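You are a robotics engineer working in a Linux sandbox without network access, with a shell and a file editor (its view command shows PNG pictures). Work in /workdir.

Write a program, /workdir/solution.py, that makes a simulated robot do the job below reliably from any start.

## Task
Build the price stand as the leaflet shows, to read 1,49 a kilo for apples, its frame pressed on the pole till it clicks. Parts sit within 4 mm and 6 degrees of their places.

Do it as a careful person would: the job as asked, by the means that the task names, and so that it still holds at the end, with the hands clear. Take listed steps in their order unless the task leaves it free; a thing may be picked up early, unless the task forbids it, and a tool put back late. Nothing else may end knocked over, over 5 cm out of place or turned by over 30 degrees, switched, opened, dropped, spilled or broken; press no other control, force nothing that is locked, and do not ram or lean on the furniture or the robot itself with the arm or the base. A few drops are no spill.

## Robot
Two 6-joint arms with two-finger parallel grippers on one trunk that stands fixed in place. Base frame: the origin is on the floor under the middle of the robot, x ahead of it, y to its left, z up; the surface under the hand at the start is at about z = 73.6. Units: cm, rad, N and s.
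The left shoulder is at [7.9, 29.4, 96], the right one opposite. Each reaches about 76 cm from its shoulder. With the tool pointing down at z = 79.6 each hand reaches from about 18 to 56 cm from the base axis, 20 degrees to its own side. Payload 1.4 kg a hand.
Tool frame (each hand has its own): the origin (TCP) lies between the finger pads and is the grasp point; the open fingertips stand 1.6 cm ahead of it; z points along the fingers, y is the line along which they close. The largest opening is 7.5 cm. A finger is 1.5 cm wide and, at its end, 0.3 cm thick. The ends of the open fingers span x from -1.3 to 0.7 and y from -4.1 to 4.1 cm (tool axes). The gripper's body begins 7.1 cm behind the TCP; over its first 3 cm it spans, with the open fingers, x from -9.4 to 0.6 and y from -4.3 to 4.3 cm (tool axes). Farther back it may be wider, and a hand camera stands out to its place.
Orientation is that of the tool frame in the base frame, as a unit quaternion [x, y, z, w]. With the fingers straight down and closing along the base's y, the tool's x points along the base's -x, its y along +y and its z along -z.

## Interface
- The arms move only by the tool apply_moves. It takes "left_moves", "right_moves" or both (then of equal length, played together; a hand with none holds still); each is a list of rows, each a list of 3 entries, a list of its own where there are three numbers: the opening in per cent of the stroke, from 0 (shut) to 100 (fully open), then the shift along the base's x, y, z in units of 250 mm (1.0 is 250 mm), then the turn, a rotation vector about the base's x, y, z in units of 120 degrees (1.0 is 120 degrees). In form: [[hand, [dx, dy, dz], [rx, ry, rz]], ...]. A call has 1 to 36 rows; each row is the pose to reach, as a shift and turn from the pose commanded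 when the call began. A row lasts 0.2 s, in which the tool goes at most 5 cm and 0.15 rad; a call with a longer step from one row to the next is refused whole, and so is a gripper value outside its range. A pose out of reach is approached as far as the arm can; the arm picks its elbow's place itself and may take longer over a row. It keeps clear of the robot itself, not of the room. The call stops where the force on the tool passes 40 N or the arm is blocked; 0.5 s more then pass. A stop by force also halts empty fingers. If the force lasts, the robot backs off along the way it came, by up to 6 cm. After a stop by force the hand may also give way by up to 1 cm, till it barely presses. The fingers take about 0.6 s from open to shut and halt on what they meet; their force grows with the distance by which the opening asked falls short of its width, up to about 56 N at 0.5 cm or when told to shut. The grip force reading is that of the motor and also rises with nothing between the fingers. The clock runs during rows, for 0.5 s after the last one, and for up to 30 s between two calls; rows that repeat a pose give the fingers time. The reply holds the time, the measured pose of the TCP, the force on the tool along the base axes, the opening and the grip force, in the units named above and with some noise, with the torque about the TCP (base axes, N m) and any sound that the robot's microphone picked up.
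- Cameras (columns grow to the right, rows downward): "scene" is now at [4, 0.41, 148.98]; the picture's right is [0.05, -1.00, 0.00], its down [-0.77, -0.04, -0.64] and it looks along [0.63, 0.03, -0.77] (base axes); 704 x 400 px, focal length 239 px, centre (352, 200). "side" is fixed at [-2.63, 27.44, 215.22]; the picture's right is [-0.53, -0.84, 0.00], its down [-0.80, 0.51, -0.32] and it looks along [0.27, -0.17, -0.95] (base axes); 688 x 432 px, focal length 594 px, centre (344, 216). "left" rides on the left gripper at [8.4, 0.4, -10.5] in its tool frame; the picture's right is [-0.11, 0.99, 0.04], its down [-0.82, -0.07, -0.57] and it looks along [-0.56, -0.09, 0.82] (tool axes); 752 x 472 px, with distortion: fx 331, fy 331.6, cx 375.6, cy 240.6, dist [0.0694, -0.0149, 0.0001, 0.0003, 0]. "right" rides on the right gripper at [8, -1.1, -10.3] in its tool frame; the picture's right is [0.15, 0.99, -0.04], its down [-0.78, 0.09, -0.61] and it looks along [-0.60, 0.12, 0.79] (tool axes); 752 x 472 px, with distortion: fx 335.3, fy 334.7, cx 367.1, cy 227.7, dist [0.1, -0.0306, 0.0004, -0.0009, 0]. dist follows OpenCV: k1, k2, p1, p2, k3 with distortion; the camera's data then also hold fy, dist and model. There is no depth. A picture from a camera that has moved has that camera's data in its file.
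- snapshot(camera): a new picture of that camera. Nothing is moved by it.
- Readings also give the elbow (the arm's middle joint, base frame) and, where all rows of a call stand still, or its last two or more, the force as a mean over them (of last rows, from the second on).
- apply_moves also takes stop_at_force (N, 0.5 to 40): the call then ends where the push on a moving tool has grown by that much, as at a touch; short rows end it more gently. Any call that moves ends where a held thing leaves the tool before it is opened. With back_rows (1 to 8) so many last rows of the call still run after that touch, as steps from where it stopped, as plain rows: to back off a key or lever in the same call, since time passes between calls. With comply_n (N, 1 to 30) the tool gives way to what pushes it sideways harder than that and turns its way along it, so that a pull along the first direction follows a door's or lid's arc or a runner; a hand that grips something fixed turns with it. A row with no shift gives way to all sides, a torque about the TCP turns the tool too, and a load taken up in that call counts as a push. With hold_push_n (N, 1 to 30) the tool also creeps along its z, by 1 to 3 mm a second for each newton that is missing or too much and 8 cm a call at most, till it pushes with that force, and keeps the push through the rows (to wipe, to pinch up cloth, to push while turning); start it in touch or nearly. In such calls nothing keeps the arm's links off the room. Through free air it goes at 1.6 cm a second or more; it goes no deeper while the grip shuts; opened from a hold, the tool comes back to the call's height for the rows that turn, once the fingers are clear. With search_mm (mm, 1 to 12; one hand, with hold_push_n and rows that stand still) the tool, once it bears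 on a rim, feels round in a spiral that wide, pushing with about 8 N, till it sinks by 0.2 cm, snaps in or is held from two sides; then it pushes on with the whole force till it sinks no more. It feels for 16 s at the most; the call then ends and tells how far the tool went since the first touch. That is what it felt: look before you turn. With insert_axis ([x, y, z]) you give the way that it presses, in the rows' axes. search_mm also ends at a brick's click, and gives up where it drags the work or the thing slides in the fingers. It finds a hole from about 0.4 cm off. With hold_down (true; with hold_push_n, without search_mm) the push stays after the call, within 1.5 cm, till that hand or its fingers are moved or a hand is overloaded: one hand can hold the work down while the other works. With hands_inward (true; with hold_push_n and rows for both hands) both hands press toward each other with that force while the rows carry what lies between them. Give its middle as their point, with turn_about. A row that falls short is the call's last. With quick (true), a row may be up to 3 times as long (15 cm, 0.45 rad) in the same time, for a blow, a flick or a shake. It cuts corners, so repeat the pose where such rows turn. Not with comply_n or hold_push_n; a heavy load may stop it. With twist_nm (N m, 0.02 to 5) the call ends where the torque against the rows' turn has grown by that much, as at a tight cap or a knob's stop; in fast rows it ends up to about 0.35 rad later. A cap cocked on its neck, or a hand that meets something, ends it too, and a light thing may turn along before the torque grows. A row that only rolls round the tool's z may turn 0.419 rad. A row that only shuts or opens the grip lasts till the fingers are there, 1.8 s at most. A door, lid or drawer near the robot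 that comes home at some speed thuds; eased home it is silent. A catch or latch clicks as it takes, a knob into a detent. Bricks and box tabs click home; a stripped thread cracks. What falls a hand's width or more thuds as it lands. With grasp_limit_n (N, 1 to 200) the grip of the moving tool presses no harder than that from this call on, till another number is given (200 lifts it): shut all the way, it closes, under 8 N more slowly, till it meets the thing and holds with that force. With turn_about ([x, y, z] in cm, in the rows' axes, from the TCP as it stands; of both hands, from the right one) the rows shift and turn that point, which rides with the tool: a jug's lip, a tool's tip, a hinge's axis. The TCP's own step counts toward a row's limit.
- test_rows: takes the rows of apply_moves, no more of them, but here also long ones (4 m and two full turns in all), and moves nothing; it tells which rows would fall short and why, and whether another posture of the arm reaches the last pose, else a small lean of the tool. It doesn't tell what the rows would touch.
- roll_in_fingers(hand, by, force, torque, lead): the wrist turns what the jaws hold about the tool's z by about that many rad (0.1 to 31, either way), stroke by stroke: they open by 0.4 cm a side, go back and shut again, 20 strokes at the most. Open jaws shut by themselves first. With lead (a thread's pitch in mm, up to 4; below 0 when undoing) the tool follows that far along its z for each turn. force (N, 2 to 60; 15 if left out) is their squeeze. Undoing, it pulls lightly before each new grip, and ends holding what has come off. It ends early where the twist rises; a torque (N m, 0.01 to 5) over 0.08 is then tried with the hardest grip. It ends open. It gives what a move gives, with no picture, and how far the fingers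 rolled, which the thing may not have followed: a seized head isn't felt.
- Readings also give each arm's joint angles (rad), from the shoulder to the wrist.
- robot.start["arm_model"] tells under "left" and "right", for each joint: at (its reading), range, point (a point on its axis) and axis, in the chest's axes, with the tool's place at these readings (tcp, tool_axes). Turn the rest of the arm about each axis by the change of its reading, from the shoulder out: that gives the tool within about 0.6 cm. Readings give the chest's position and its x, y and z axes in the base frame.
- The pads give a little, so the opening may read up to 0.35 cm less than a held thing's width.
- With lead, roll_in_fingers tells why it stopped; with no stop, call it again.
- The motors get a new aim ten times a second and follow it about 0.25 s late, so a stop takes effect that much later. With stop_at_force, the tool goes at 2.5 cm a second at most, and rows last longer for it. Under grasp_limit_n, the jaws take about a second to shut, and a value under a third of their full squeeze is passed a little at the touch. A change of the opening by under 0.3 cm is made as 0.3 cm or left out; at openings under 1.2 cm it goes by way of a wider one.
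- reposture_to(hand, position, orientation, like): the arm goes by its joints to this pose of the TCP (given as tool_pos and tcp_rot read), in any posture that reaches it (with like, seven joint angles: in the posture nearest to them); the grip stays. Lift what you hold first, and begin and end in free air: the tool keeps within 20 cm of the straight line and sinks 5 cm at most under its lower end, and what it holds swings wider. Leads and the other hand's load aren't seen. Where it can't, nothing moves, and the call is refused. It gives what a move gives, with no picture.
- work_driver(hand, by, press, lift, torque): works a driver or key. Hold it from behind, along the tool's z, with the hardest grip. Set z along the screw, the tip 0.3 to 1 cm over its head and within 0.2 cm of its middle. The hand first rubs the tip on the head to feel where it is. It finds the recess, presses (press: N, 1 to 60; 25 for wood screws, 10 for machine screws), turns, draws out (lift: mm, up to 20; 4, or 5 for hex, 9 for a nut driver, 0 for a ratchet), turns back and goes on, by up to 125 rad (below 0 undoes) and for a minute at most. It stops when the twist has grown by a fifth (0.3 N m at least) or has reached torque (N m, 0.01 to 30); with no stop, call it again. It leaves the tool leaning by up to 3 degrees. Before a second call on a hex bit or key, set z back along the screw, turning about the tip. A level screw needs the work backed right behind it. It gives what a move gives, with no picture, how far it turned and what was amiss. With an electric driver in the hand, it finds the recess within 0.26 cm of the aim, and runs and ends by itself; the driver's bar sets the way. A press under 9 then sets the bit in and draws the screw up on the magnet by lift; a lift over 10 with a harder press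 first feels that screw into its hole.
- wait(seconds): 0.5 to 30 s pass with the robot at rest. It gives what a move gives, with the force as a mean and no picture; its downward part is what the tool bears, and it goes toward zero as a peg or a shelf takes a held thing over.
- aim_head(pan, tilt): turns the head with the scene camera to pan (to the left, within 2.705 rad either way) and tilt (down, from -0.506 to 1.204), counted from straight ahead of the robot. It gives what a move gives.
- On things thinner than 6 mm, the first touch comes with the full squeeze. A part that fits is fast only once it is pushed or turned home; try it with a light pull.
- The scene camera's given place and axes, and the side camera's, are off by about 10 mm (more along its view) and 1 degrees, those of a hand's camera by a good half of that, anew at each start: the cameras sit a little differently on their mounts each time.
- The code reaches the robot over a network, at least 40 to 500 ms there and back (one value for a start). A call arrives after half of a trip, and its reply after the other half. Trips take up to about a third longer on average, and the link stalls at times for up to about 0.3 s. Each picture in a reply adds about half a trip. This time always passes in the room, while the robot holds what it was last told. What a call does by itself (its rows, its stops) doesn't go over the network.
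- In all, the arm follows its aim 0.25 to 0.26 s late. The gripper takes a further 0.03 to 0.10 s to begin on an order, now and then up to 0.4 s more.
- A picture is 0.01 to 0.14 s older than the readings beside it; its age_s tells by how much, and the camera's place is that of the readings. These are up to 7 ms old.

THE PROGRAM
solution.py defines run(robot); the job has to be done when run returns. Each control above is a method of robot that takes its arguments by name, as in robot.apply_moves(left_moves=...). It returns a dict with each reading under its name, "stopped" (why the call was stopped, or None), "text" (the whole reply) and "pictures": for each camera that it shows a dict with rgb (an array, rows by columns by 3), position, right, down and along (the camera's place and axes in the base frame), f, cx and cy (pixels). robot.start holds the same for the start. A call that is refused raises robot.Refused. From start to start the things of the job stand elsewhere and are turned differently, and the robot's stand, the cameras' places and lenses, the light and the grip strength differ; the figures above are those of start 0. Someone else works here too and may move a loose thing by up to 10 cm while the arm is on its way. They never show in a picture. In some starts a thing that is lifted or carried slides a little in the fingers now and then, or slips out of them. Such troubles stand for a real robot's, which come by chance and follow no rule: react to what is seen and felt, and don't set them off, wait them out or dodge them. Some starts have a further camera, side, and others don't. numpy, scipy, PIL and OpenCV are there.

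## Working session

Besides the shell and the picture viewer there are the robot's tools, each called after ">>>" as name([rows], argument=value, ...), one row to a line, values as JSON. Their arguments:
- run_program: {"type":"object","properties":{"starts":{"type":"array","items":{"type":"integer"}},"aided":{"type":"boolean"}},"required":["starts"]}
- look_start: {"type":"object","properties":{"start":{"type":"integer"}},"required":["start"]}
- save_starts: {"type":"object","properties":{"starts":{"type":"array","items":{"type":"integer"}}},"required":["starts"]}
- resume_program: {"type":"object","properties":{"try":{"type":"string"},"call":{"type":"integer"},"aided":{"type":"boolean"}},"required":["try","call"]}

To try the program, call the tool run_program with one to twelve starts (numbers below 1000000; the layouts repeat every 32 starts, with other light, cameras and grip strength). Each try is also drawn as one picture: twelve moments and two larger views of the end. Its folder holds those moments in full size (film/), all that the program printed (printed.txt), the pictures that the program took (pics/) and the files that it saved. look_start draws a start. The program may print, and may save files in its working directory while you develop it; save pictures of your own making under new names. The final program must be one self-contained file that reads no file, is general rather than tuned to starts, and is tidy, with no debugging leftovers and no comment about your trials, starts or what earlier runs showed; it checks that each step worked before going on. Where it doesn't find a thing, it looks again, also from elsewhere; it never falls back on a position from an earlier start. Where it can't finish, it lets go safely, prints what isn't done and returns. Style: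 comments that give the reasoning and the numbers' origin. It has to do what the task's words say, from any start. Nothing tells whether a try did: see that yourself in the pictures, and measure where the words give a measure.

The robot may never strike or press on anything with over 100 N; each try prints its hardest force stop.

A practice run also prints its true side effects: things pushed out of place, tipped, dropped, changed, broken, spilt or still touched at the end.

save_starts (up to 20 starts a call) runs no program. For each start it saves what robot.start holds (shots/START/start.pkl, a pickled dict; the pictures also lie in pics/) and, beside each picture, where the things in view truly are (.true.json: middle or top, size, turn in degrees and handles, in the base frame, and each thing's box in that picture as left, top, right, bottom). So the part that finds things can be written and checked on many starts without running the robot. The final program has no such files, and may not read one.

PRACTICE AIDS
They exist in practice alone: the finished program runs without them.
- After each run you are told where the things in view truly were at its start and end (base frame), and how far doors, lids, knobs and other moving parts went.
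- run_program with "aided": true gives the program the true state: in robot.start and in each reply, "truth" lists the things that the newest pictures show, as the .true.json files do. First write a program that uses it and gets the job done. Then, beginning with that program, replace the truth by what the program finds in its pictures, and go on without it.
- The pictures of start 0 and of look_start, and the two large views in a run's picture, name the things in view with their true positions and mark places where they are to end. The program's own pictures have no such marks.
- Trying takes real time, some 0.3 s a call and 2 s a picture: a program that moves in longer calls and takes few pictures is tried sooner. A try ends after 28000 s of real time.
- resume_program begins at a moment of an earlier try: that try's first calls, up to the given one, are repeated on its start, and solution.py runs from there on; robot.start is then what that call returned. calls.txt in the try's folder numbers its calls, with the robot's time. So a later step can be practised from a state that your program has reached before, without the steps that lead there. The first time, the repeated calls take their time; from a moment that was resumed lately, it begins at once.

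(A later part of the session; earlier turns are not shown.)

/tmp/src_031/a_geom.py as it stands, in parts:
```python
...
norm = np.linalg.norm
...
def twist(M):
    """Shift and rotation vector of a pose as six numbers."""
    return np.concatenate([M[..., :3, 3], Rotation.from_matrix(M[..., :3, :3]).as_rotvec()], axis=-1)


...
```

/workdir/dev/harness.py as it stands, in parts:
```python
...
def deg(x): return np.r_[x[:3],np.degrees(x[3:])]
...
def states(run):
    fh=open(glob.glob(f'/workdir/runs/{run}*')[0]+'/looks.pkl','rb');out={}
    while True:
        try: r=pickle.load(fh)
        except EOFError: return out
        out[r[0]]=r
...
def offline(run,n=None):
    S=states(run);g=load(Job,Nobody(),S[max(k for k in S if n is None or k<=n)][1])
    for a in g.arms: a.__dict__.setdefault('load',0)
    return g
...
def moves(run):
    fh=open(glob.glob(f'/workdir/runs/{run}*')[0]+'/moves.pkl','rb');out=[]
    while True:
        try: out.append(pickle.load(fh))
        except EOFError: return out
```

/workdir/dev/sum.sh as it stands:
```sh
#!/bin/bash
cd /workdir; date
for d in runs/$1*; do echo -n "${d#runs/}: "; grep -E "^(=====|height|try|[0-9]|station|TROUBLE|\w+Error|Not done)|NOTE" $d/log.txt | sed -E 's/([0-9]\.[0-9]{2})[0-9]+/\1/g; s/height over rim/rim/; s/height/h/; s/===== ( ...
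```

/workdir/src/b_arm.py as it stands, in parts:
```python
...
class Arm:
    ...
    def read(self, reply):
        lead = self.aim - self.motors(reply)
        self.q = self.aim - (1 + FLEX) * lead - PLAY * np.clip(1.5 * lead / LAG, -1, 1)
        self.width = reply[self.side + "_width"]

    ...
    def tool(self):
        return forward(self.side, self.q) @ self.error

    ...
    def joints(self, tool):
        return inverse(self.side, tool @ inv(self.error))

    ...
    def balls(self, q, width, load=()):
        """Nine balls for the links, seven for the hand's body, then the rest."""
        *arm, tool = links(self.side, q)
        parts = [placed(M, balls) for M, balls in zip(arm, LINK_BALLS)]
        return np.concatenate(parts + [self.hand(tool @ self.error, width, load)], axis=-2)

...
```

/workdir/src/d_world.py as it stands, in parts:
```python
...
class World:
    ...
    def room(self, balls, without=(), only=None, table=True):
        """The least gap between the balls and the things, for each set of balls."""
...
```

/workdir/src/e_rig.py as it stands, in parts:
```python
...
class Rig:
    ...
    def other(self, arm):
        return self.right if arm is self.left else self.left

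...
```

>>> run_program(starts=[0,3,6,7,8,9], aided=true)

```text
start 0: the program ran to its end; ended at 267 s after 122 calls; force stops 0; side effects: price frame is still touched; picture: runs/033_start0/film.png
truly, at the start (base frame, cm): price stand foot middle [42.3, 10.0, 75.1], turned -28.0 degrees; square pole middle [40.8, 26.0, 78.7], turned -90.0 degrees; figure one tile middle [43.0, -27.5, 77.4], turned -76.0 degrees; figure four tile middle [50.2, -25.8, 77.4], turned -76.0 degrees; figure nine tile middle [39.7, -14.1, 77.4], turned -76.0 degrees; kilo tile middle [48.1, -11.6, 77.4], turned -85.0 degrees; apple card middle [44.3, 40.0, 80.6], turned -87.0 degrees; price frame middle [35.9, 45.5, 75.6], turned -48.0 degrees; parts board middle [40.2, 36.9, 75.2], turned -87.0 degrees; leaflet middle [66.5, 15.3, 86.9], turned -84.0 degrees; figure seven tile middle [41.3, -20.8, 77.4], turned -76.0 degrees; tile rack middle [45.0, -19.9, 74.9], turned -76.0 degrees; figure six tile middle [48.6, -19.0, 77.4], turned -76.0 degrees
truly, at the end (base frame, cm): price stand foot middle [27.6, 8.0, 75.1], turned -44.0 degrees; square pole middle [27.7, 7.9, 78.5], turned -134.0 degrees; figure one tile middle [43.0, -27.5, 77.4], turned -76.0 degrees; figure four tile middle [50.2, -25.8, 77.4], turned -76.0 degrees; figure nine tile middle [39.7, -14.1, 77.4], turned -76.0 degrees; kilo tile middle [48.1, -11.6, 77.4], turned -85.0 degrees; apple card middle [44.3, 40.0, 80.6], turned -87.0 degrees; price frame middle [27.9, 7.9, 84.8], turned -45.0 degrees; parts board middle [40.2, 36.9, 75.2], turned -87.0 degrees; figure seven tile middle [41.3, -20.8, 77.4], turned -76.0 degrees; tile rack middle [45.0, -19.9, 74.9], turned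 -76.0 degrees; leaflet middle [66.5, 15.3, 86.9], turned -84.0 degrees; figure six tile middle [48.6, -19.0, 77.4], turned -76.0 degrees

start 3: the program ran to its end; ended at 387 s after 161 calls; force stops 0; side effects: price frame is still touched; picture: runs/033_start3/film.png
truly, at the start (base frame, cm): price stand foot middle [52.3, 3.5, 75.7], turned -58.0 degrees; square pole middle [52.4, 18.4, 79.4], turned -83.0 degrees; figure one tile middle [46.9, -29.2, 78.0], turned -69.0 degrees; figure four tile middle [54.4, -26.4, 78.0], turned -69.0 degrees; figure nine tile middle [41.9, -15.8, 78.0], turned -69.0 degrees; kilo tile middle [49.3, -13.1, 78.0], turned -69.0 degrees; apple card middle [55.0, 33.0, 81.3], turned -83.0 degrees; price frame middle [42.4, 37.0, 76.1], turned 51.0 degrees; parts board middle [51.0, 29.5, 75.8], turned -83.0 degrees; figure seven tile middle [44.4, -22.5, 78.0], turned -69.0 degrees; figure six tile middle [51.9, -19.7, 78.0], turned -69.0 degrees; tile rack middle [48.0, -21.2, 75.5], turned -69.0 degrees
truly, at the end (base frame, cm): price stand foot middle [29.6, 2.3, 75.7], turned -115.0 degrees; square pole middle [29.5, 2.3, 79.2], turned -115.0 degrees; figure one tile middle [46.9, -29.2, 78.0], turned -69.0 degrees; figure four tile middle [54.4, -26.4, 78.0], turned -69.0 degrees; figure nine tile middle [41.9, -15.8, 78.0], turned -69.0 degrees; kilo tile middle [49.3, -13.1, 78.0], turned -69.0 degrees; apple card middle [55.0, 33.0, 81.3], turned -83.0 degrees; price frame middle [29.6, 2.5, 88.9], turned -26.0 degrees; parts board middle [51.0, 29.5, 75.8], turned -83.0 degrees; figure seven tile middle [44.4, -22.5, 78.0], turned -69.0 degrees; figure six tile middle [51.9,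 -19.7, 78.0], turned -69.0 degrees; tile rack middle [48.0, -21.2, 75.5], turned -69.0 degrees

start 6: the program ran to its end; ended at 186 s after 81 calls; force stops 0; side effects: price pole is still touched; picture: runs/033_start6/film.png
truly, at the start (base frame, cm): price stand foot middle [57.3, 9.1, 74.8], turned 59.0 degrees; square pole middle [53.9, 24.1, 78.7], turned -1.0 degrees; figure one tile middle [34.9, -20.4, 77.2], turned -106.0 degrees; figure four tile middle [42.7, -22.6, 77.2], turned -106.0 degrees; figure nine tile middle [38.7, -5.7, 77.2], turned -106.0 degrees; kilo tile middle [47.2, -8.0, 77.2], turned -106.0 degrees; apple card middle [58.3, 37.1, 80.7], turned -85.0 degrees; price frame middle [42.3, 10.8, 74.2], turned -68.0 degrees; figure seven tile middle [36.7, -13.0, 77.2], turned -106.0 degrees; figure six tile middle [45.1, -15.4, 77.2], turned -106.0 degrees; tile rack middle [40.9, -14.2, 74.6], turned -106.0 degrees; parts board middle [53.8, 33.5, 74.9], turned -85.0 degrees
truly, at the end (base frame, cm): price stand foot middle [26.5, 7.1, 74.8], turned 25.0 degrees; square pole middle [28.6, 6.0, 82.9], turned -65.0 degrees; figure one tile middle [34.9, -20.4, 77.2], turned -106.0 degrees; figure four tile middle [42.7, -22.6, 77.2], turned -106.0 degrees; figure nine tile middle [38.7, -5.7, 77.2], turned -106.0 degrees; kilo tile middle [47.2, -8.0, 77.2], turned -106.0 degrees; apple card middle [58.3, 37.1, 80.7], turned -85.0 degrees; price frame middle [40.0, 10.6, 74.2], turned -79.0 degrees; figure seven tile middle [36.7, -13.0, 77.2], turned -106.0 degrees; tile rack middle [40.9, -14.2, 74.6], turned -106.0 degrees; figure six tile middle [45.1, -15.4, 77.2], turned -106.0 degrees; parts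 board middle [53.8, 33.5, 74.9], turned -85.0 degrees

start 7: the program ran to its end; ended at 47 s after 22 calls; force stops 0; side effects: none; picture: runs/033_start7/film.png
truly, at the start (base frame, cm): price stand foot middle [56.3, -3.2, 74.9], turned 160.0 degrees; square pole middle [45.7, 19.9, 78.3], turned -124.0 degrees; figure one tile middle [50.1, -32.7, 77.0], turned -84.0 degrees; figure four tile middle [57.5, -31.7, 77.0], turned -83.0 degrees; figure nine tile middle [48.5, -19.2, 77.0], turned -83.0 degrees; kilo tile middle [55.7, -18.3, 77.0], turned -83.0 degrees; apple card middle [55.4, 30.2, 80.2], turned -116.0 degrees; price frame middle [39.4, -4.4, 74.4], turned 82.0 degrees; parts board middle [50.4, 29.5, 74.9], turned -116.0 degrees; figure seven tile middle [49.4, -25.9, 77.0], turned -83.0 degrees; tile rack middle [53.0, -25.5, 74.7], turned -83.0 degrees; figure six tile middle [56.6, -25.0, 77.0], turned -83.0 degrees
truly, at the end (base frame, cm): price stand foot middle [27.8, 8.4, 74.9], turned 135.0 degrees; square pole middle [45.7, 19.9, 78.3], turned -124.0 degrees; figure one tile middle [50.1, -32.7, 77.0], turned -84.0 degrees; figure four tile middle [57.5, -31.7, 77.0], turned -83.0 degrees; figure nine tile middle [48.5, -19.2, 77.0], turned -83.0 degrees; kilo tile middle [55.7, -18.3, 77.0], turned -83.0 degrees; apple card middle [55.4, 30.2, 80.2], turned -116.0 degrees; price frame middle [39.4, -4.4, 74.4], turned 82.0 degrees; parts board middle [50.4, 29.5, 74.9], turned -116.0 degrees; figure seven tile middle [49.4, -25.9, 77.0], turned -83.0 degrees; tile rack middle [53.0, -25.5, 74.7], turned -83.0 degrees; figure six tile middle [56.6, -25.0, 77.0], turned -83.0 degrees

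start 8: the program ran to its end; ended at 44 s after 20 calls; force stops 0; side effects: none; picture: runs/033_start8/film.png
truly, at the start (base frame, cm): price stand foot middle [48.5, -1.5, 76.2], turned -6.0 degrees; square pole middle [45.2, 15.5, 79.6], turned -23.0 degrees; figure one tile middle [38.8, -25.9, 78.4], turned -126.0 degrees; figure four tile middle [44.6, -30.1, 78.4], turned -126.0 degrees; figure nine tile middle [46.5, -15.1, 78.4], turned -126.0 degrees; kilo tile middle [52.4, -19.2, 78.4], turned -126.0 degrees; apple card middle [53.1, 26.9, 81.4], turned -107.0 degrees; price frame middle [37.9, 24.5, 76.4], turned 157.0 degrees; figure seven tile middle [42.7, -20.5, 78.4], turned -126.0 degrees; figure six tile middle [48.5, -24.6, 78.4], turned -126.0 degrees; tile rack middle [45.6, -22.6, 76.0], turned -126.0 degrees; parts board middle [48.3, 25.4, 76.3], turned -107.0 degrees; leaflet middle [70.7, 6.9, 88.0], turned -90.0 degrees
truly, at the end (base frame, cm): price stand foot middle [28.1, -4.4, 76.2], turned -45.0 degrees; square pole middle [45.2, 15.5, 79.6], turned -23.0 degrees; figure one tile middle [38.8, -25.9, 78.4], turned -126.0 degrees; figure four tile middle [44.6, -30.1, 78.4], turned -126.0 degrees; figure nine tile middle [46.5, -15.1, 78.4], turned -126.0 degrees; kilo tile middle [52.4, -19.2, 78.4], turned -126.0 degrees; apple card middle [53.1, 26.9, 81.4], turned -107.0 degrees; price frame middle [37.9, 24.5, 76.4], turned 157.0 degrees; figure seven tile middle [42.7, -20.5, 78.4], turned -126.0 degrees; tile rack middle [45.6, -22.6, 76.0], turned -126.0 degrees; figure six tile middle [48.5, -24.6, 78.4], turned -126.0 degrees; parts board middle [48.3, 25.4, 76.3], turned -107.0 degrees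; leaflet middle [70.7, 6.9, 88.0], turned -90.0 degrees

start 9: the program ran to its end; ended at 35 s after 16 calls; force stops 0; side effects: none; picture: runs/033_start9/film.png
truly, at the start (base frame, cm): price stand foot middle [34.2, -5.5, 75.6], turned 93.0 degrees; square pole middle [47.0, 8.9, 79.3], turned 15.0 degrees; figure one tile middle [37.5, -37.9, 77.9], turned -69.0 degrees; figure four tile middle [44.7, -35.2, 77.9], turned -69.0 degrees; figure nine tile middle [32.5, -24.5, 77.9], turned -69.0 degrees; kilo tile middle [39.7, -21.8, 77.9], turned -69.0 degrees; apple card middle [48.4, 23.7, 81.2], turned -78.0 degrees; price frame middle [35.2, 20.2, 75.8], turned -32.0 degrees; parts board middle [44.7, 19.9, 75.7], turned -78.0 degrees; figure seven tile middle [35.0, -31.2, 77.9], turned -69.0 degrees; tile rack middle [38.6, -29.8, 75.4], turned -69.0 degrees; figure six tile middle [42.2, -28.5, 77.9], turned -69.0 degrees; leaflet middle [68.4, -5.6, 87.3], turned -91.0 degrees
truly, at the end (base frame, cm): price stand foot middle [34.4, -5.3, 75.6], turned 93.0 degrees; square pole middle [47.0, 8.9, 79.3], turned 15.0 degrees; figure one tile middle [37.5, -37.9, 77.9], turned -69.0 degrees; figure four tile middle [44.7, -35.2, 77.9], turned -69.0 degrees; figure nine tile middle [32.5, -24.5, 77.9], turned -69.0 degrees; kilo tile middle [39.7, -21.8, 77.9], turned -69.0 degrees; apple card middle [48.4, 23.7, 81.2], turned -78.0 degrees; price frame middle [35.2, 20.2, 75.8], turned -32.0 degrees; figure six tile middle [42.2, -28.5, 77.9], turned -69.0 degrees; tile rack middle [38.6, -29.8, 75.4], turned -69.0 degrees; figure seven tile middle [35.0, -31.2, 77.9], turned -69.0 degrees; parts board middle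 [44.7, 19.9, 75.7], turned -78.0 degrees; leaflet middle [68.4, -5.6, 87.3], turned -91.0 degrees
```

```bash
cd /workdir && dev/sum.sh 033
```

```text
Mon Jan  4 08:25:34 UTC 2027
033_start0: station [28. 8.] -45.0 31.59 |pole try 2 [-0.01 -0.11 -2.42] h -0.03 |frame try 2 [-0.48 0.53 0.19] try 2 [ 0.02 -0.06 -1.44] try 22 0.1 try 30 0.14 TROUBLE the frame doesn't click 
033_start3: station [30. 2.] -25.00 38.46 |pole try 2 [-0.02 0.28 -0.14] try 2 [-0.03 0.05 -1.36] try 18 0.05 h -0.03 |frame try 2 [-0.06 -0.61 0.03] try 2 [-0.24 2.83 -4.01] try 2 [ 2.23 0.75 -1.99] try 2 [-0.09 0.65 0.12] TROUBLE the frame doesn't go in 
033_start6: station [28. 6.] -65.0 34.29 |pole try 2 [ 2.57 0.11 -2.48] try 2 [ 2.43 0.99 -2.67] try 2 [ 2.52 0.96 -2.49] try 2 [ 2.5 1.53 -2.61] TROUBLE the pole doesn't go in 
033_start7:  [21] apply_moves: NOTE ["left hand out of reach, approached as far as the arm can: row 2 (row 2: the arm would meet the robot's body; short by 0.9 cm and 0.0 rad)"] TROUBLE the left arm was stopped (out of reach) 
033_start8:  [19] apply_moves: NOTE ["left hand out of reach, approached as far as the arm can: row 2 (row 2: the arm would meet the robot's body; short by 1.0 cm and 0.01 rad)"] TROUBLE the left arm was stopped (out of reach) 
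033_start9:  [15] apply_moves: NOTE ['stopped in row 7 (right hand): the held thing left the tool; the commanded pose is now the measured one'] TROUBLE the right arm was stopped (stopped in row 7 (right hand): the held thing left the tool; the commanded pose is now the measured one) 
```

```bash
cd /workdir && sed -n '/checkpoint pole/,$p' runs/033_start6/log.txt | cut -c1-300 | head -18; echo ....; sed -n '/checkpoint frame/,$p' runs/033_start0/log.txt | grep -E "NOTE|off|try" | cut -c1-300;  echo ....; sed -n '/checkpoint frame/,$p' runs/033_start3/log.txt | grep -E "NOTE|off|try" | cut -c1-300; echo; tail -5 runs/033_start7/log.txt | cut -c1-250; tail -8 runs/033_start9/log.txt | cut -c1-250
```

```text
== checkpoint pole at call 31
   mv[32] r travel 52.5 miss [-0.45 -0.26 -0.48] q [ 3  3 14 -1  8  1] F [0.8, -1.2, 2.1]
 look[34] l+r doubt[1.0, 1.0] 3.5s foot:0.91/0.90 pole:0.78/0.56 dl[-0.07 -0.06  0.09 -1.24 -0.45  0.47] dr[ 0.52  0.65 -0.35 -2.16  0.47 -1.81] d_pole[ 0.09  0.04  0.    1.04 -0.64  0.18] d_foot[ 0.04 -0.1  -0.    0.01  0.01 -0.19]
off [-0.18  0.01  5.36  1.04 -0.27  0.63]
   mv[35] l trace 2.2 miss [-0.12  0.09 -0.18] q [-1  1  7 -7 -1  1] F [0.4, 0.1, 0.3]
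 look[37] l+r doubt[0.33, 0.2] 2.9s foot:0.92/0.89 pole:0.82/0.64 dl[ 0.01  0.03  0.02  0.02 -0.18  0.01] dr[ 0.01 -0.01 -0.    0.    0.02 -0.02] d_pole[ 0.    0.03 -0.03  0.03 -0.05  0.05] d_foot[-0.02  0.    0.   -0.   -0.01 -0.01]
off [-0.14 -0.02  2.91  0.05  0.06 -0.07]
   mv[38] l settle 0.2 miss [-0.01  0.08 -0.26] q [ 3  8  3 -6  4  2] F [1.5, -0.8, -1.7]
   mv[39] l settle 0.2 miss [ 0.02 -0.01  0.  ] q [ 1  0 -1  0  2  1] F [1.7, -0.3, -0.9]
   [40] apply_moves: NOTE ['the left tool went since the first touch: [0.06, -0.82, -2.53]', 'stopped in row 3 (left hand): it sank and bears again, or is held from two sides; the commanded pose is now the measured one']
 look[43] l+r doubt[0.51, 0.2] 3.0s foot:0.83/0.90 pole:0.79/0.54 dl[-0.02  0.08 -0.13 -0.14  0.1  -0.03] dr[ 0.01  0.   -0.02  0.05 -0.05 -0.01] d_pole[-0.04  0.09  0.1   0.1  -0.44  0.02] d_foot[-0.   -0.03 -0.    0.   -0.   -0.01]
off [ 2.57  0.11  0.05  0.84 -8.01 -0.13]
try 2 [ 2.57  0.11 -2.48]
   mv[44] l trace 4.1 miss [-0.07  0.13 -0.05] q [ 3 -4  8 -6  3  2] F [0.4, -0.4, -3.0]
 look[46] l+r doubt[0.36, 0.2] 3.0s foot:0.89/0.91 pole:0.83/0.62 dl[-0.01 -0.01 -0.05 -0.11  0.31 -0.06] dr[-0.01 -0.   -0.   -0.07 -0.02  0.03] d_pole[-0.04 -0.01  0.07  0.08  0.7   0.18] d_foot[ 0.02  0.    0.   -0.03  0.01 -0.01]
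off [ 2.4   0.07  4.14  0.88 -7.43  0.02]
   mv[47] l trace 1.9 miss [-0.1   0.19 -0.16] q [ 2 -1  9 -6 -1 -1] F [-2.8, 1.3, 0.6]
 look[49] l+r doubt[0.45, 0.2] 3.0s foot:0.90/0.89 pole:0.83/0.60 dl[ 0.05 -0.08  0.14  0.25 -0.06  0.1 ] dr[-0.01  0.01  0.01 -0.01  0.03  0.01] d_pole[-0.02 -0.1  -0.13 -0.16  0.06 -0.27] d_foot[ 0.01  0.01  0.    0.02 -0.01  0.  ]
....
off [ 0.43  0.07  5.51 -1.02  0.71 -1.03]
off [ 0.7  -0.32  2.57 -1.55 -1.22 -0.55]
   [96] apply_moves: NOTE ['the right tool went since the first touch: [0.14, -0.32, 0.06]']
off [-0.48  0.53  1.73  4.74  8.4  -0.78]
try 2 [-0.48  0.53  0.19]
off [-0.52  0.19  3.32  5.82  8.15 -0.68]
off [-0.43 -0.06  1.96 -0.46 -0.63 -0.12]
   [111] apply_moves: NOTE ['the right tool went since the first touch: [-0.07, 0.1, -1.43]', 'stopped in row 3 (right hand): it sank and bears again, or is held from two sides; the commanded pose is now the measured one']
off [ 0.02 -0.06  0.1   0.81 -0.16 -0.24]
try 2 [ 0.02 -0.06 -1.44]
   [115] apply_moves: NOTE ['the right tool went since the first touch: [0.38, 0.01, -0.03]']
off [ 0.03 -0.01  0.1   0.34  0.13 -1.12]
try 22 0.1
   [119] apply_moves: NOTE ['the right tool went since the first touch: [0.29, -0.19, -0.03]']
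off [ 0.11 -0.01  0.14  0.04  2.36 -0.73]
try 30 0.14
....
off [-0.29  0.09  4.15  2.46 -1.07 -3.05]
off [ 0.61 -1.23  1.68 -1.3  -1.03 -0.77]
   [118] apply_moves: NOTE ['the right tool went since the first touch: [0.24, -0.1, -0.02]']
off [-0.06 -0.61  1.61  1.39  3.01 -0.29]
try 2 [-0.06 -0.61  0.03]
off [ 0.1  -0.58  4.31  1.77  4.01 -0.25]
off [-0.27 -0.44  1.6  -1.21  0.01  0.22]
   [133] apply_moves: NOTE ['the right tool went since the first touch: [0.09, 1.46, -4.11]']
off [-0.24  2.83 -2.42  4.95 -1.07 -0.35]
try 2 [-0.24  2.83 -4.01]
off [-0.35  2.53  3.34  4.27 -1.06 -0.34]
off [-0.1  -0.51  1.94 -1.58  0.01  0.76]
   [145] apply_moves: NOTE ['the right tool went since the first touch: [2.0, -1.22, -2.05]', 'stopped in row 3 (right hand): it sank and bears again, or is held from two sides; the commanded pose is now the measured one']
off [ 2.23  0.75 -0.41  5.8   1.64 -0.35]
try 2 [ 2.23  0.75 -1.99]
off [ 2.25  0.65  3.45  6.24  1.75 -0.37]
off [-0.53  0.33  2.09 -1.3  -0.72  0.6 ]
   [157] apply_moves: NOTE ['the right tool went since the first touch: [-0.19, -0.23, 0.06]']
off [-0.09  0.65  1.7   8.33  2.79 -1.07]
try 2 [-0.09  0.65  0.12]

 look[18] l doubt[1.0] 1.6s foot:0.80 dl[ 0. -0.  0.  0.  0. -0.] d_foot[ 0.01 -0.    0.   -0.03  0.07  0.08]
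   mv[19] l trace 3.9 miss [-0.25  0.03  0.62] q [ -5 -36  19   3  -1  -2] F [-10.6, 6.7, 14.9]
   mv[20] l grip 0.0 miss [ 0.69 -0.59  0.3 ] q [  6  14  -9 -38   6   0] F [-0.8, 0.4, -0.9]
   [21] apply_moves: NOTE ["left hand out of reach, approached as far as the arm can: row 2 (row 2: the arm would meet the robot's body; short by 0.9 cm and 0.0 rad)"]
TROUBLE the left arm was stopped (out of reach)
   mv[9] r settle 0.4 miss [-0.22 -0.25 -0.2 ] q [-2  1  8  1  0  3] F [-1.9, -1.1, -0.2]
   mv[10] r settle 0.4 miss [-0.03 -0.01  0.04] q [  0  -2   1   0  -3 -10] F [-2.3, -1.8, 0.1]
   mv[11] r trace 3.6 miss [-0.12 -0.08 -0.2 ] q [-1  1  8 -8 -3 -4] F [1.2, -0.3, 2.3]
 look[12] r doubt[0.34] 1.2s foot:0.81 dr[-0.01 -0.02 -0.07 -0.05 -0.1   0.02] d_foot[ 0.06  0.03 -0.   -0.    0.01  0.1 ]
   mv[13] r settle 0.3 miss [0.01 0.04 0.01] q [ 0 -1  0 -1 -2  2] F [-1.7, -1.8, 0.0]
   mv[14] r grip 0.0 miss [0.02 0.02 0.01] q [ 0  0 -1  0  0  0] F [0.1, 0.5, 1.4]
   [15] apply_moves: NOTE ['stopped in row 7 (right hand): the held thing left the tool; the commanded pose is now the measured one']
TROUBLE the right arm was stopped (stopped in row 7 (right hand): the held thing left the tool; the commanded pose is now the measured one)
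```

```bash
cd /workdir && sed -n '/checkpoint frame/,$p' runs/033_start3/log.txt | grep -E "mv" | cut -c1-200 | head -8; sed -n '/checkpoint frame/,$p' runs/033_start0/log.txt | grep -E "mv" | cut -c1-200 | head -8; cat > /tmp/a.py <<'E'
exec(open('/workdir/dev/replay.py').read())
for run in ('033_start7','033_start8'):
    g=offline(run);a=g.left;m=moves(run)[-1];a.q=m[4]
    b=a.balls(a.q,6)
    print(run,'q',a.q,'aim',m[5],'tool',a.tool[:3,3],a.tool[:3,2])
    r=np.array([g.world.room(x[None],without=list(g.world.poses),table=False) for x in b[:17]]);print(r);print(b[r.argmin()])
for run,n in (('033_start3',115),('033_start0',95)):
    g=offline(run,n);a=g.right;print(run,a.q,a.joints(a.tool)[1],deg(twist(a.error)),deg(twist(a.in_hand@a.grasp)),deg(twist(a.grasp)))
E
python3 /tmp/a.py; python3 - <<'E'
import cv2,numpy as np,glob
ims=[cv2.imread(sorted(glob.glob(f'/workdir/runs/033_start{n}/film/*.png'))[-1]) for n in (7,8,9)]
cv2.imwrite('/workdir/pics/m.png',np.hstack(ims))
E
```

```text
   mv[107] l travel 39.4 miss [ 0.18  0.06 -0.29] q [  1   1   3 -19  -4   0] F [0.2, 0.4, 0.9]
   mv[110] r trace 2.0 miss [ 0.16 -1.45 -0.4 ] q [-29 -25  58 -17   0   1] F [-3.8, -1.6, -1.0]
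   mv[113] r settle 1.3 miss [-0.19 -0.54 -0.42] q [-14  -8  35 -14 -17   0] F [-1.9, -1.4, 0.7]
   mv[114] r settle 0.8 miss [-0.19 -0.72 -0.59] q [-14 -15  51 -26 -10   0] F [-2.8, -3.5, 0.4]
   mv[115] r settle 0.8 miss [-0.06 -0.62 -0.49] q [-12  -1  24  -5  -4   2] F [-0.1, 0.2, 2.6]
   mv[116] r settle 0.9 miss [-0.1  -0.7  -0.55] q [-14 -14  47 -25  -7  -1] F [-3.0, -2.5, 0.0]
   mv[117] r settle 0.8 miss [-0.05 -0.59 -0.45] q [-11   4  15   2  -3  -1] F [-0.7, -0.2, 1.7]
   mv[122] r trace 1.6 miss [-0.19 -0.03  1.02] q [  2 -19 -12  23  -2   0] F [-0.1, -0.3, 0.1]
   mv[85] l travel 36.2 miss [0.21 0.01 0.17] q [ 2 -1 -8  2  3 -1] F [0.7, 0.1, 1.4]
   mv[88] r trace 3.4 miss [ 0.29 -0.3   0.56] q [ -5  11 -45  58  13   6] F [1.7, 0.8, -0.4]
   mv[91] r settle 0.7 miss [-0.12 -0.31  0.62] q [ -2   2 -29  48   4 -14] F [-0.1, 0.5, 0.1]
   mv[92] r settle 0.7 miss [-0.12 -0.31  0.68] q [ -2   1 -31  51   4 -14] F [-0.4, -0.6, -0.8]
   mv[93] r settle 0.8 miss [-0.04 -0.27  0.49] q [  0  10 -39  57  11  -2] F [3.2, 2.5, 0.9]
   mv[94] r settle 0.6 miss [ 0.04 -0.27  0.71] q [ -3   0 -30  47   5  -1] F [1.7, 0.0, 0.1]
   mv[95] r settle 0.7 miss [-0.03 -0.14  0.79] q [ -1   9 -47  64   3   1] F [1.5, 1.9, 0.5]
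   mv[100] r trace 1.4 miss [-0.15 -0.31  0.09] q [ -3 -19  28 -16   0  -2] F [-0.5, 0.1, 1.1]
033_start7 q [-0.78  0.33  2.75 -0.71  0.03 -0.01] aim [-0.78  0.33  2.75 -0.68  0.03 -0.01] tool [28.25  7.63 75.97] [ 0.48 -0.49 -0.72]
[6.31 9.   9.   9.   9.   8.14 2.58 2.28 5.28 4.23 4.42 7.24 7.1  9.   1.25 4.38 9.  ]
[19.35 18.36 77.56  2.6 ]
033_start8 q [-1.05  0.48  2.3  -0.36 -0.15 -0.22] aim [-1.04  0.48  2.29 -0.34 -0.14 -0.21] tool [27.94 -4.75 77.57] [ 0.47 -0.49 -0.74]
[5.94 9.   8.15 9.   9.   9.   4.79 3.   5.67 4.14 4.24 7.08 6.96 9.   1.34 4.34 9.  ]
[19.44  5.38 79.07  2.6 ]
033_start3 [ 0.77  0.59  1.4   1.22 -0.02  1.21] 5.81574526992828 [ 0.23  0.39 -0.03 -2.3  -1.21 -0.31] [ 0.38  0.    0.72 -0.06 -1.01  1.12] [  0.    -0.07   5.24   0.   180.     0.  ]
033_start0 [ 0.81  0.68  1.35  1.17 -0.33  1.62] 6.867565990069508 [ 0.34  0.32  0.32 -2.14  0.71 -2.37] [ 0.1  -0.    0.1  -0.33 -0.54  0.32] [   0.     -0.07    5.1    -0.   -160.     -0.  ]
```

View /workdir/pics/m.png

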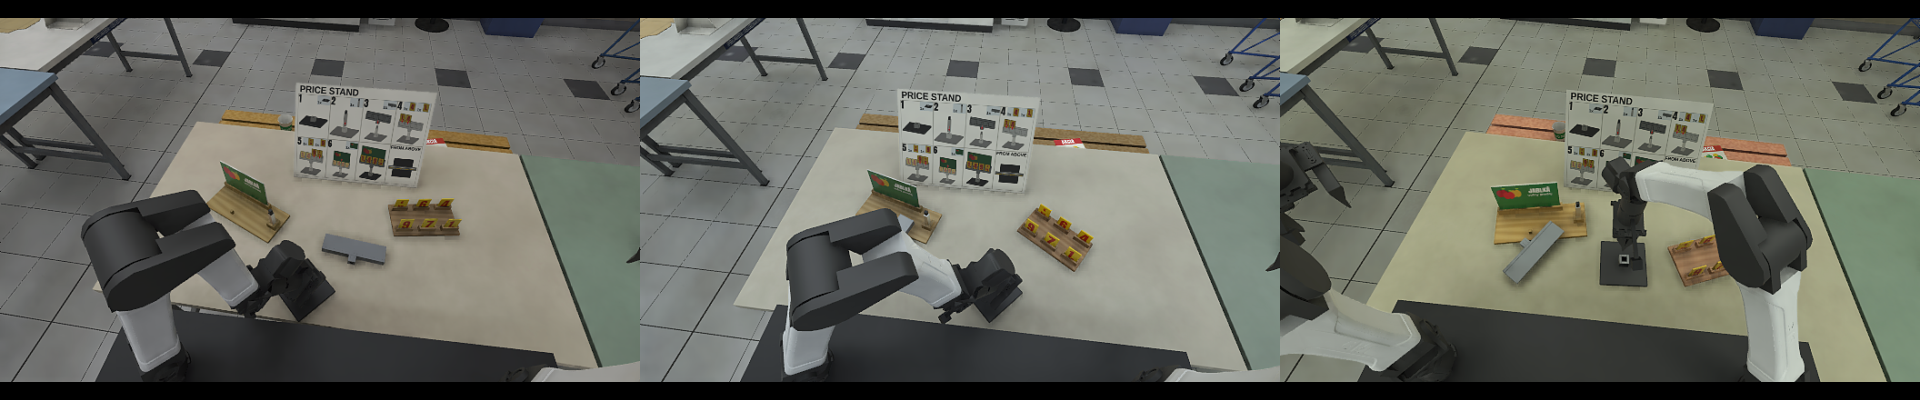

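```bash
cd /workdir && cat > /tmp/a.py <<'E'
exec(open('/workdir/dev/replay.py').read())
for run in ('033_start3','033_start0','033_start6','032_start6','026_start2','026_start0'):
    S=states(run);ms=moves(run)
    last=None
    for n,s,q0,path,q,aim,lag,held in ms:
        if n<min(S) or held=='foot': continue
        g=offline(run,n+1);a=getattr(g,s);o=g.other(a)
        A,B=a.balls(q,a.width),o.balls(o.q,o.width)
        D=norm(A[:,None,:3]-B[:,:3],axis=2)-A[:,None,3]-B[:,3]
        if D[:16,:16].min()<9.5:
            t=(round(D[:16,:16].min()),np.abs(q-path[-1]).max()>.025)
            if t!=last: print(run,n,s,'gap %.1f'%D.min(),np.array(np.unravel_index(D.argmin(),D.shape)),'body %.1f'%D[:16,:16].min(),np.array(np.unravel_index(D[:16,:16].argmin(),(16,16))),np.round(1000*(q-path[-1])).astype(int),'trunk',[round(float(g.world.room(x,without=list(g.world.poses),table=False)),1) for x in (A,B)])
            last=t
E
python3 /tmp/a.py | head -50
```

```text
033_start3 35 right gap 7.5 [47 12] body 9.4 [12  8] [0 1 0 4 6 4] trunk [3.6, 2.9]
033_start3 62 left gap 4.5 [12 36] body 8.1 [ 8 12] [-1  0  0  0  0  0] trunk [1.8, 3.4]
033_start3 63 left gap 6.3 [12 44] body 8.8 [ 8 12] [ 0 -4 -1 -3  2 -2] trunk [2.5, 3.4]
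033_start3 85 right gap 2.0 [16 44] body 9.0 [11 12] [-43  20   8 -21 -80   8] trunk [6.6, 7.0]
033_start3 93 right gap 1.7 [26 47] body 6.3 [11 12] [-33  14   2 -10 -56   7] trunk [6.9, 7.0]
033_start3 102 left gap 2.2 [44 26] body 6.3 [12 11] [-9 -1 -3 -4 -4  2] trunk [7.0, 6.9]
033_start0 35 left gap 6.4 [12 22] body 9.1 [ 8 13] [-3  1 -2  8 -5  2] trunk [1.5, 6.0]
033_start0 42 left gap 5.5 [12 19] body 7.9 [ 8 13] [ 2  2 -2  3  1 -1] trunk [1.7, 6.0]
033_start0 63 right gap 2.8 [16 47] body 8.0 [11 12] [ -5  10 -37  36  13  -3] trunk [6.6, 6.6]
033_start0 66 right gap 2.6 [16 47] body 7.9 [11 12] [  5  -2 -20  19  18   5] trunk [6.6, 6.6]
033_start0 69 right gap 2.6 [16 47] body 7.9 [11 12] [ -4  10 -27  22  -1  -1] trunk [6.6, 6.6]
033_start0 70 right gap 2.4 [16 47] body 7.9 [11 12] [  0  -1 -10  -2   1   0] trunk [6.6, 6.6]
033_start0 71 right gap 1.9 [23 47] body 5.2 [11 12] [  6   1 -24  27  22   2] trunk [6.9, 6.6]
033_start0 74 right gap 1.9 [23 47] body 5.2 [11 12] [  1  -1 -21  24   9   4] trunk [6.9, 6.6]
033_start0 81 left gap 5.2 [38 26] body 9.3 [12 11] [-2  0 -8 -5  2  0] trunk [6.9, 6.9]
033_start6 35 left gap 4.7 [50 16] body 9.5 [12 11] [-1  1  7 -7 -1  1] trunk [3.8, 3.4]
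032_start6 85 left gap 6.7 [2 8] body 6.7 [2 8] [ 2 -1  1  1  5 -1] trunk [5.9, 5.5]
026_start2 34 right gap 4.7 [12  8] body 4.7 [12  8] [ -1   2   8 -14   4   7] trunk [6.2, 4.8]
026_start2 37 left gap 4.3 [ 8 12] body 4.3 [ 8 12] [-1  5 -7  0 -4 -4] trunk [4.8, 6.2]
026_start2 48 left gap 5.3 [ 8 13] body 5.3 [ 8 13] [  4   9 -12  10   1   3] trunk [5.3, 6.2]
026_start2 66 right gap 1.9 [18 47] body 7.3 [11 12] [ 5 11  2 11  4 -2] trunk [6.7, 7.0]
026_start2 71 right gap 1.4 [26 50] body 4.8 [11 12] [-3  0  6  8 -2 -1] trunk [7.0, 7.0]
026_start2 81 left gap 4.9 [41 26] body 8.6 [12 11] [ -1 -12  -7  -5   3   0] trunk [6.8, 7.0]
026_start2 86 left gap 3.7 [53 14] body 4.9 [12 14] [-4 -2 -3  0  1 -8] trunk [4.0, 5.0]
026_start2 89 right gap 5.2 [14 53] body 6.2 [14 12] [ -4  -1   3 -20   3   1] trunk [4.9, 3.2]
026_start2 96 right gap 2.1 [14 50] body 2.4 [14 12] [-2  2  2 -6  1 -2] trunk [5.5, 3.2]
026_start2 99 right gap 2.3 [14 50] body 2.9 [14 12] [ -5 -11   3  -3  -5  -7] trunk [5.5, 3.2]
026_start2 107 right gap 1.3 [14 53] body 2.4 [14 12] [ -8  16   6 -13  21   3] trunk [5.6, 3.2]
026_start2 190 left gap 5.9 [12 11] body 5.9 [12 11] [ 4 17 -1 -5 -1  1] trunk [5.6, 6.1]
026_start2 197 right gap 4.3 [ 8 13] body 4.3 [ 8 13] [ 0 -3  3  0 -3 -5] trunk [5.8, 5.6]
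026_start2 205 right gap 5.9 [11 12] body 5.9 [11 12] [ -5  19  26 -17   2   1] trunk [5.8, 5.6]
026_start2 208 right gap 5.1 [14 25] body 7.9 [14 13] [ -4  31 -18  -3  -8   6] trunk [5.3, 5.6]
026_start2 210 right gap 5.0 [14 22] body 8.9 [14 13] [ -1  10 -17   6   1   8] trunk [5.4, 5.6]
026_start0 34 right gap 5.5 [34 14] body 6.7 [13 14] [-1  8  7 -6  2 -1] trunk [6.2, 5.9]
026_start0 37 left gap 3.2 [14 34] body 4.6 [14 13] [  3   6 -11   0  -4   1] trunk [5.5, 6.2]
026_start0 46 left gap 1.0 [ 8 53] body 1.0 [ 8 12] [ 3 -2  0  2  1  4] trunk [5.1, 6.2]
026_start0 50 left gap 0.9 [ 8 53] body 1.0 [ 8 12] [  1 -13 -27  47   5  -8] trunk [5.1, 6.2]
026_start0 53 left gap 0.9 [ 8 53] body 0.9 [ 8 12] [-1  1  2 -8  0 -1] trunk [5.1, 6.2]
026_start0 54 left gap 1.0 [14 34] body 2.6 [ 8 12] [  1   5  29 -34   1   1] trunk [5.3, 6.2]
026_start0 79 right gap 5.9 [41 23] body 7.6 [8 2] [ 3  5 11 -1  4  2] trunk [5.0, 6.1]
026_start0 85 right gap 2.7 [47 23] body 6.6 [12 11] [ 0 -2  2 -5  0 -5] trunk [6.6, 6.1]
026_start0 93 right gap 2.8 [ 8 14] body 2.8 [ 8 14] [ -2  -5  17 -93   2   0] trunk [4.9, 6.1]
026_start0 146 left gap 7.0 [16 44] body 7.1 [2 8] [ 5  8 -1  8 -6 23] trunk [4.9, 5.9]
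026_start0 149 right gap 5.6 [50 16] body 8.2 [8 2] [ 8 -1  2 -1  0  1] trunk [6.0, 4.6]
026_start0 159 right gap 3.1 [50 16] body 9.0 [12 11] [ 0 -1  5 -4 -2  0] trunk [5.7, 4.6]
026_start0 163 right gap 6.1 [44 16] body 8.0 [8 2] [-4 -2  5  0  0 -3] trunk [5.7, 4.6]
026_start0 177 left gap 7.0 [16 44] body 7.4 [2 8] [  2  21 -31  40  -1  48] trunk [5.9, 6.0]
026_start0 180 right gap 5.4 [50 16] body 8.4 [8 2] [  4  -2  16 -12  -1  -1] trunk [6.0, 5.9]
026_start0 189 right gap 3.6 [50 16] body 9.5 [12 11] [ 4  6  0 -3  2 -3] trunk [5.8, 5.9]
026_start0 196 right gap 5.6 [47 16] body 8.2 [8 2] [-2 11 -6  6  1  4] trunk [5.7, 5.9]
```

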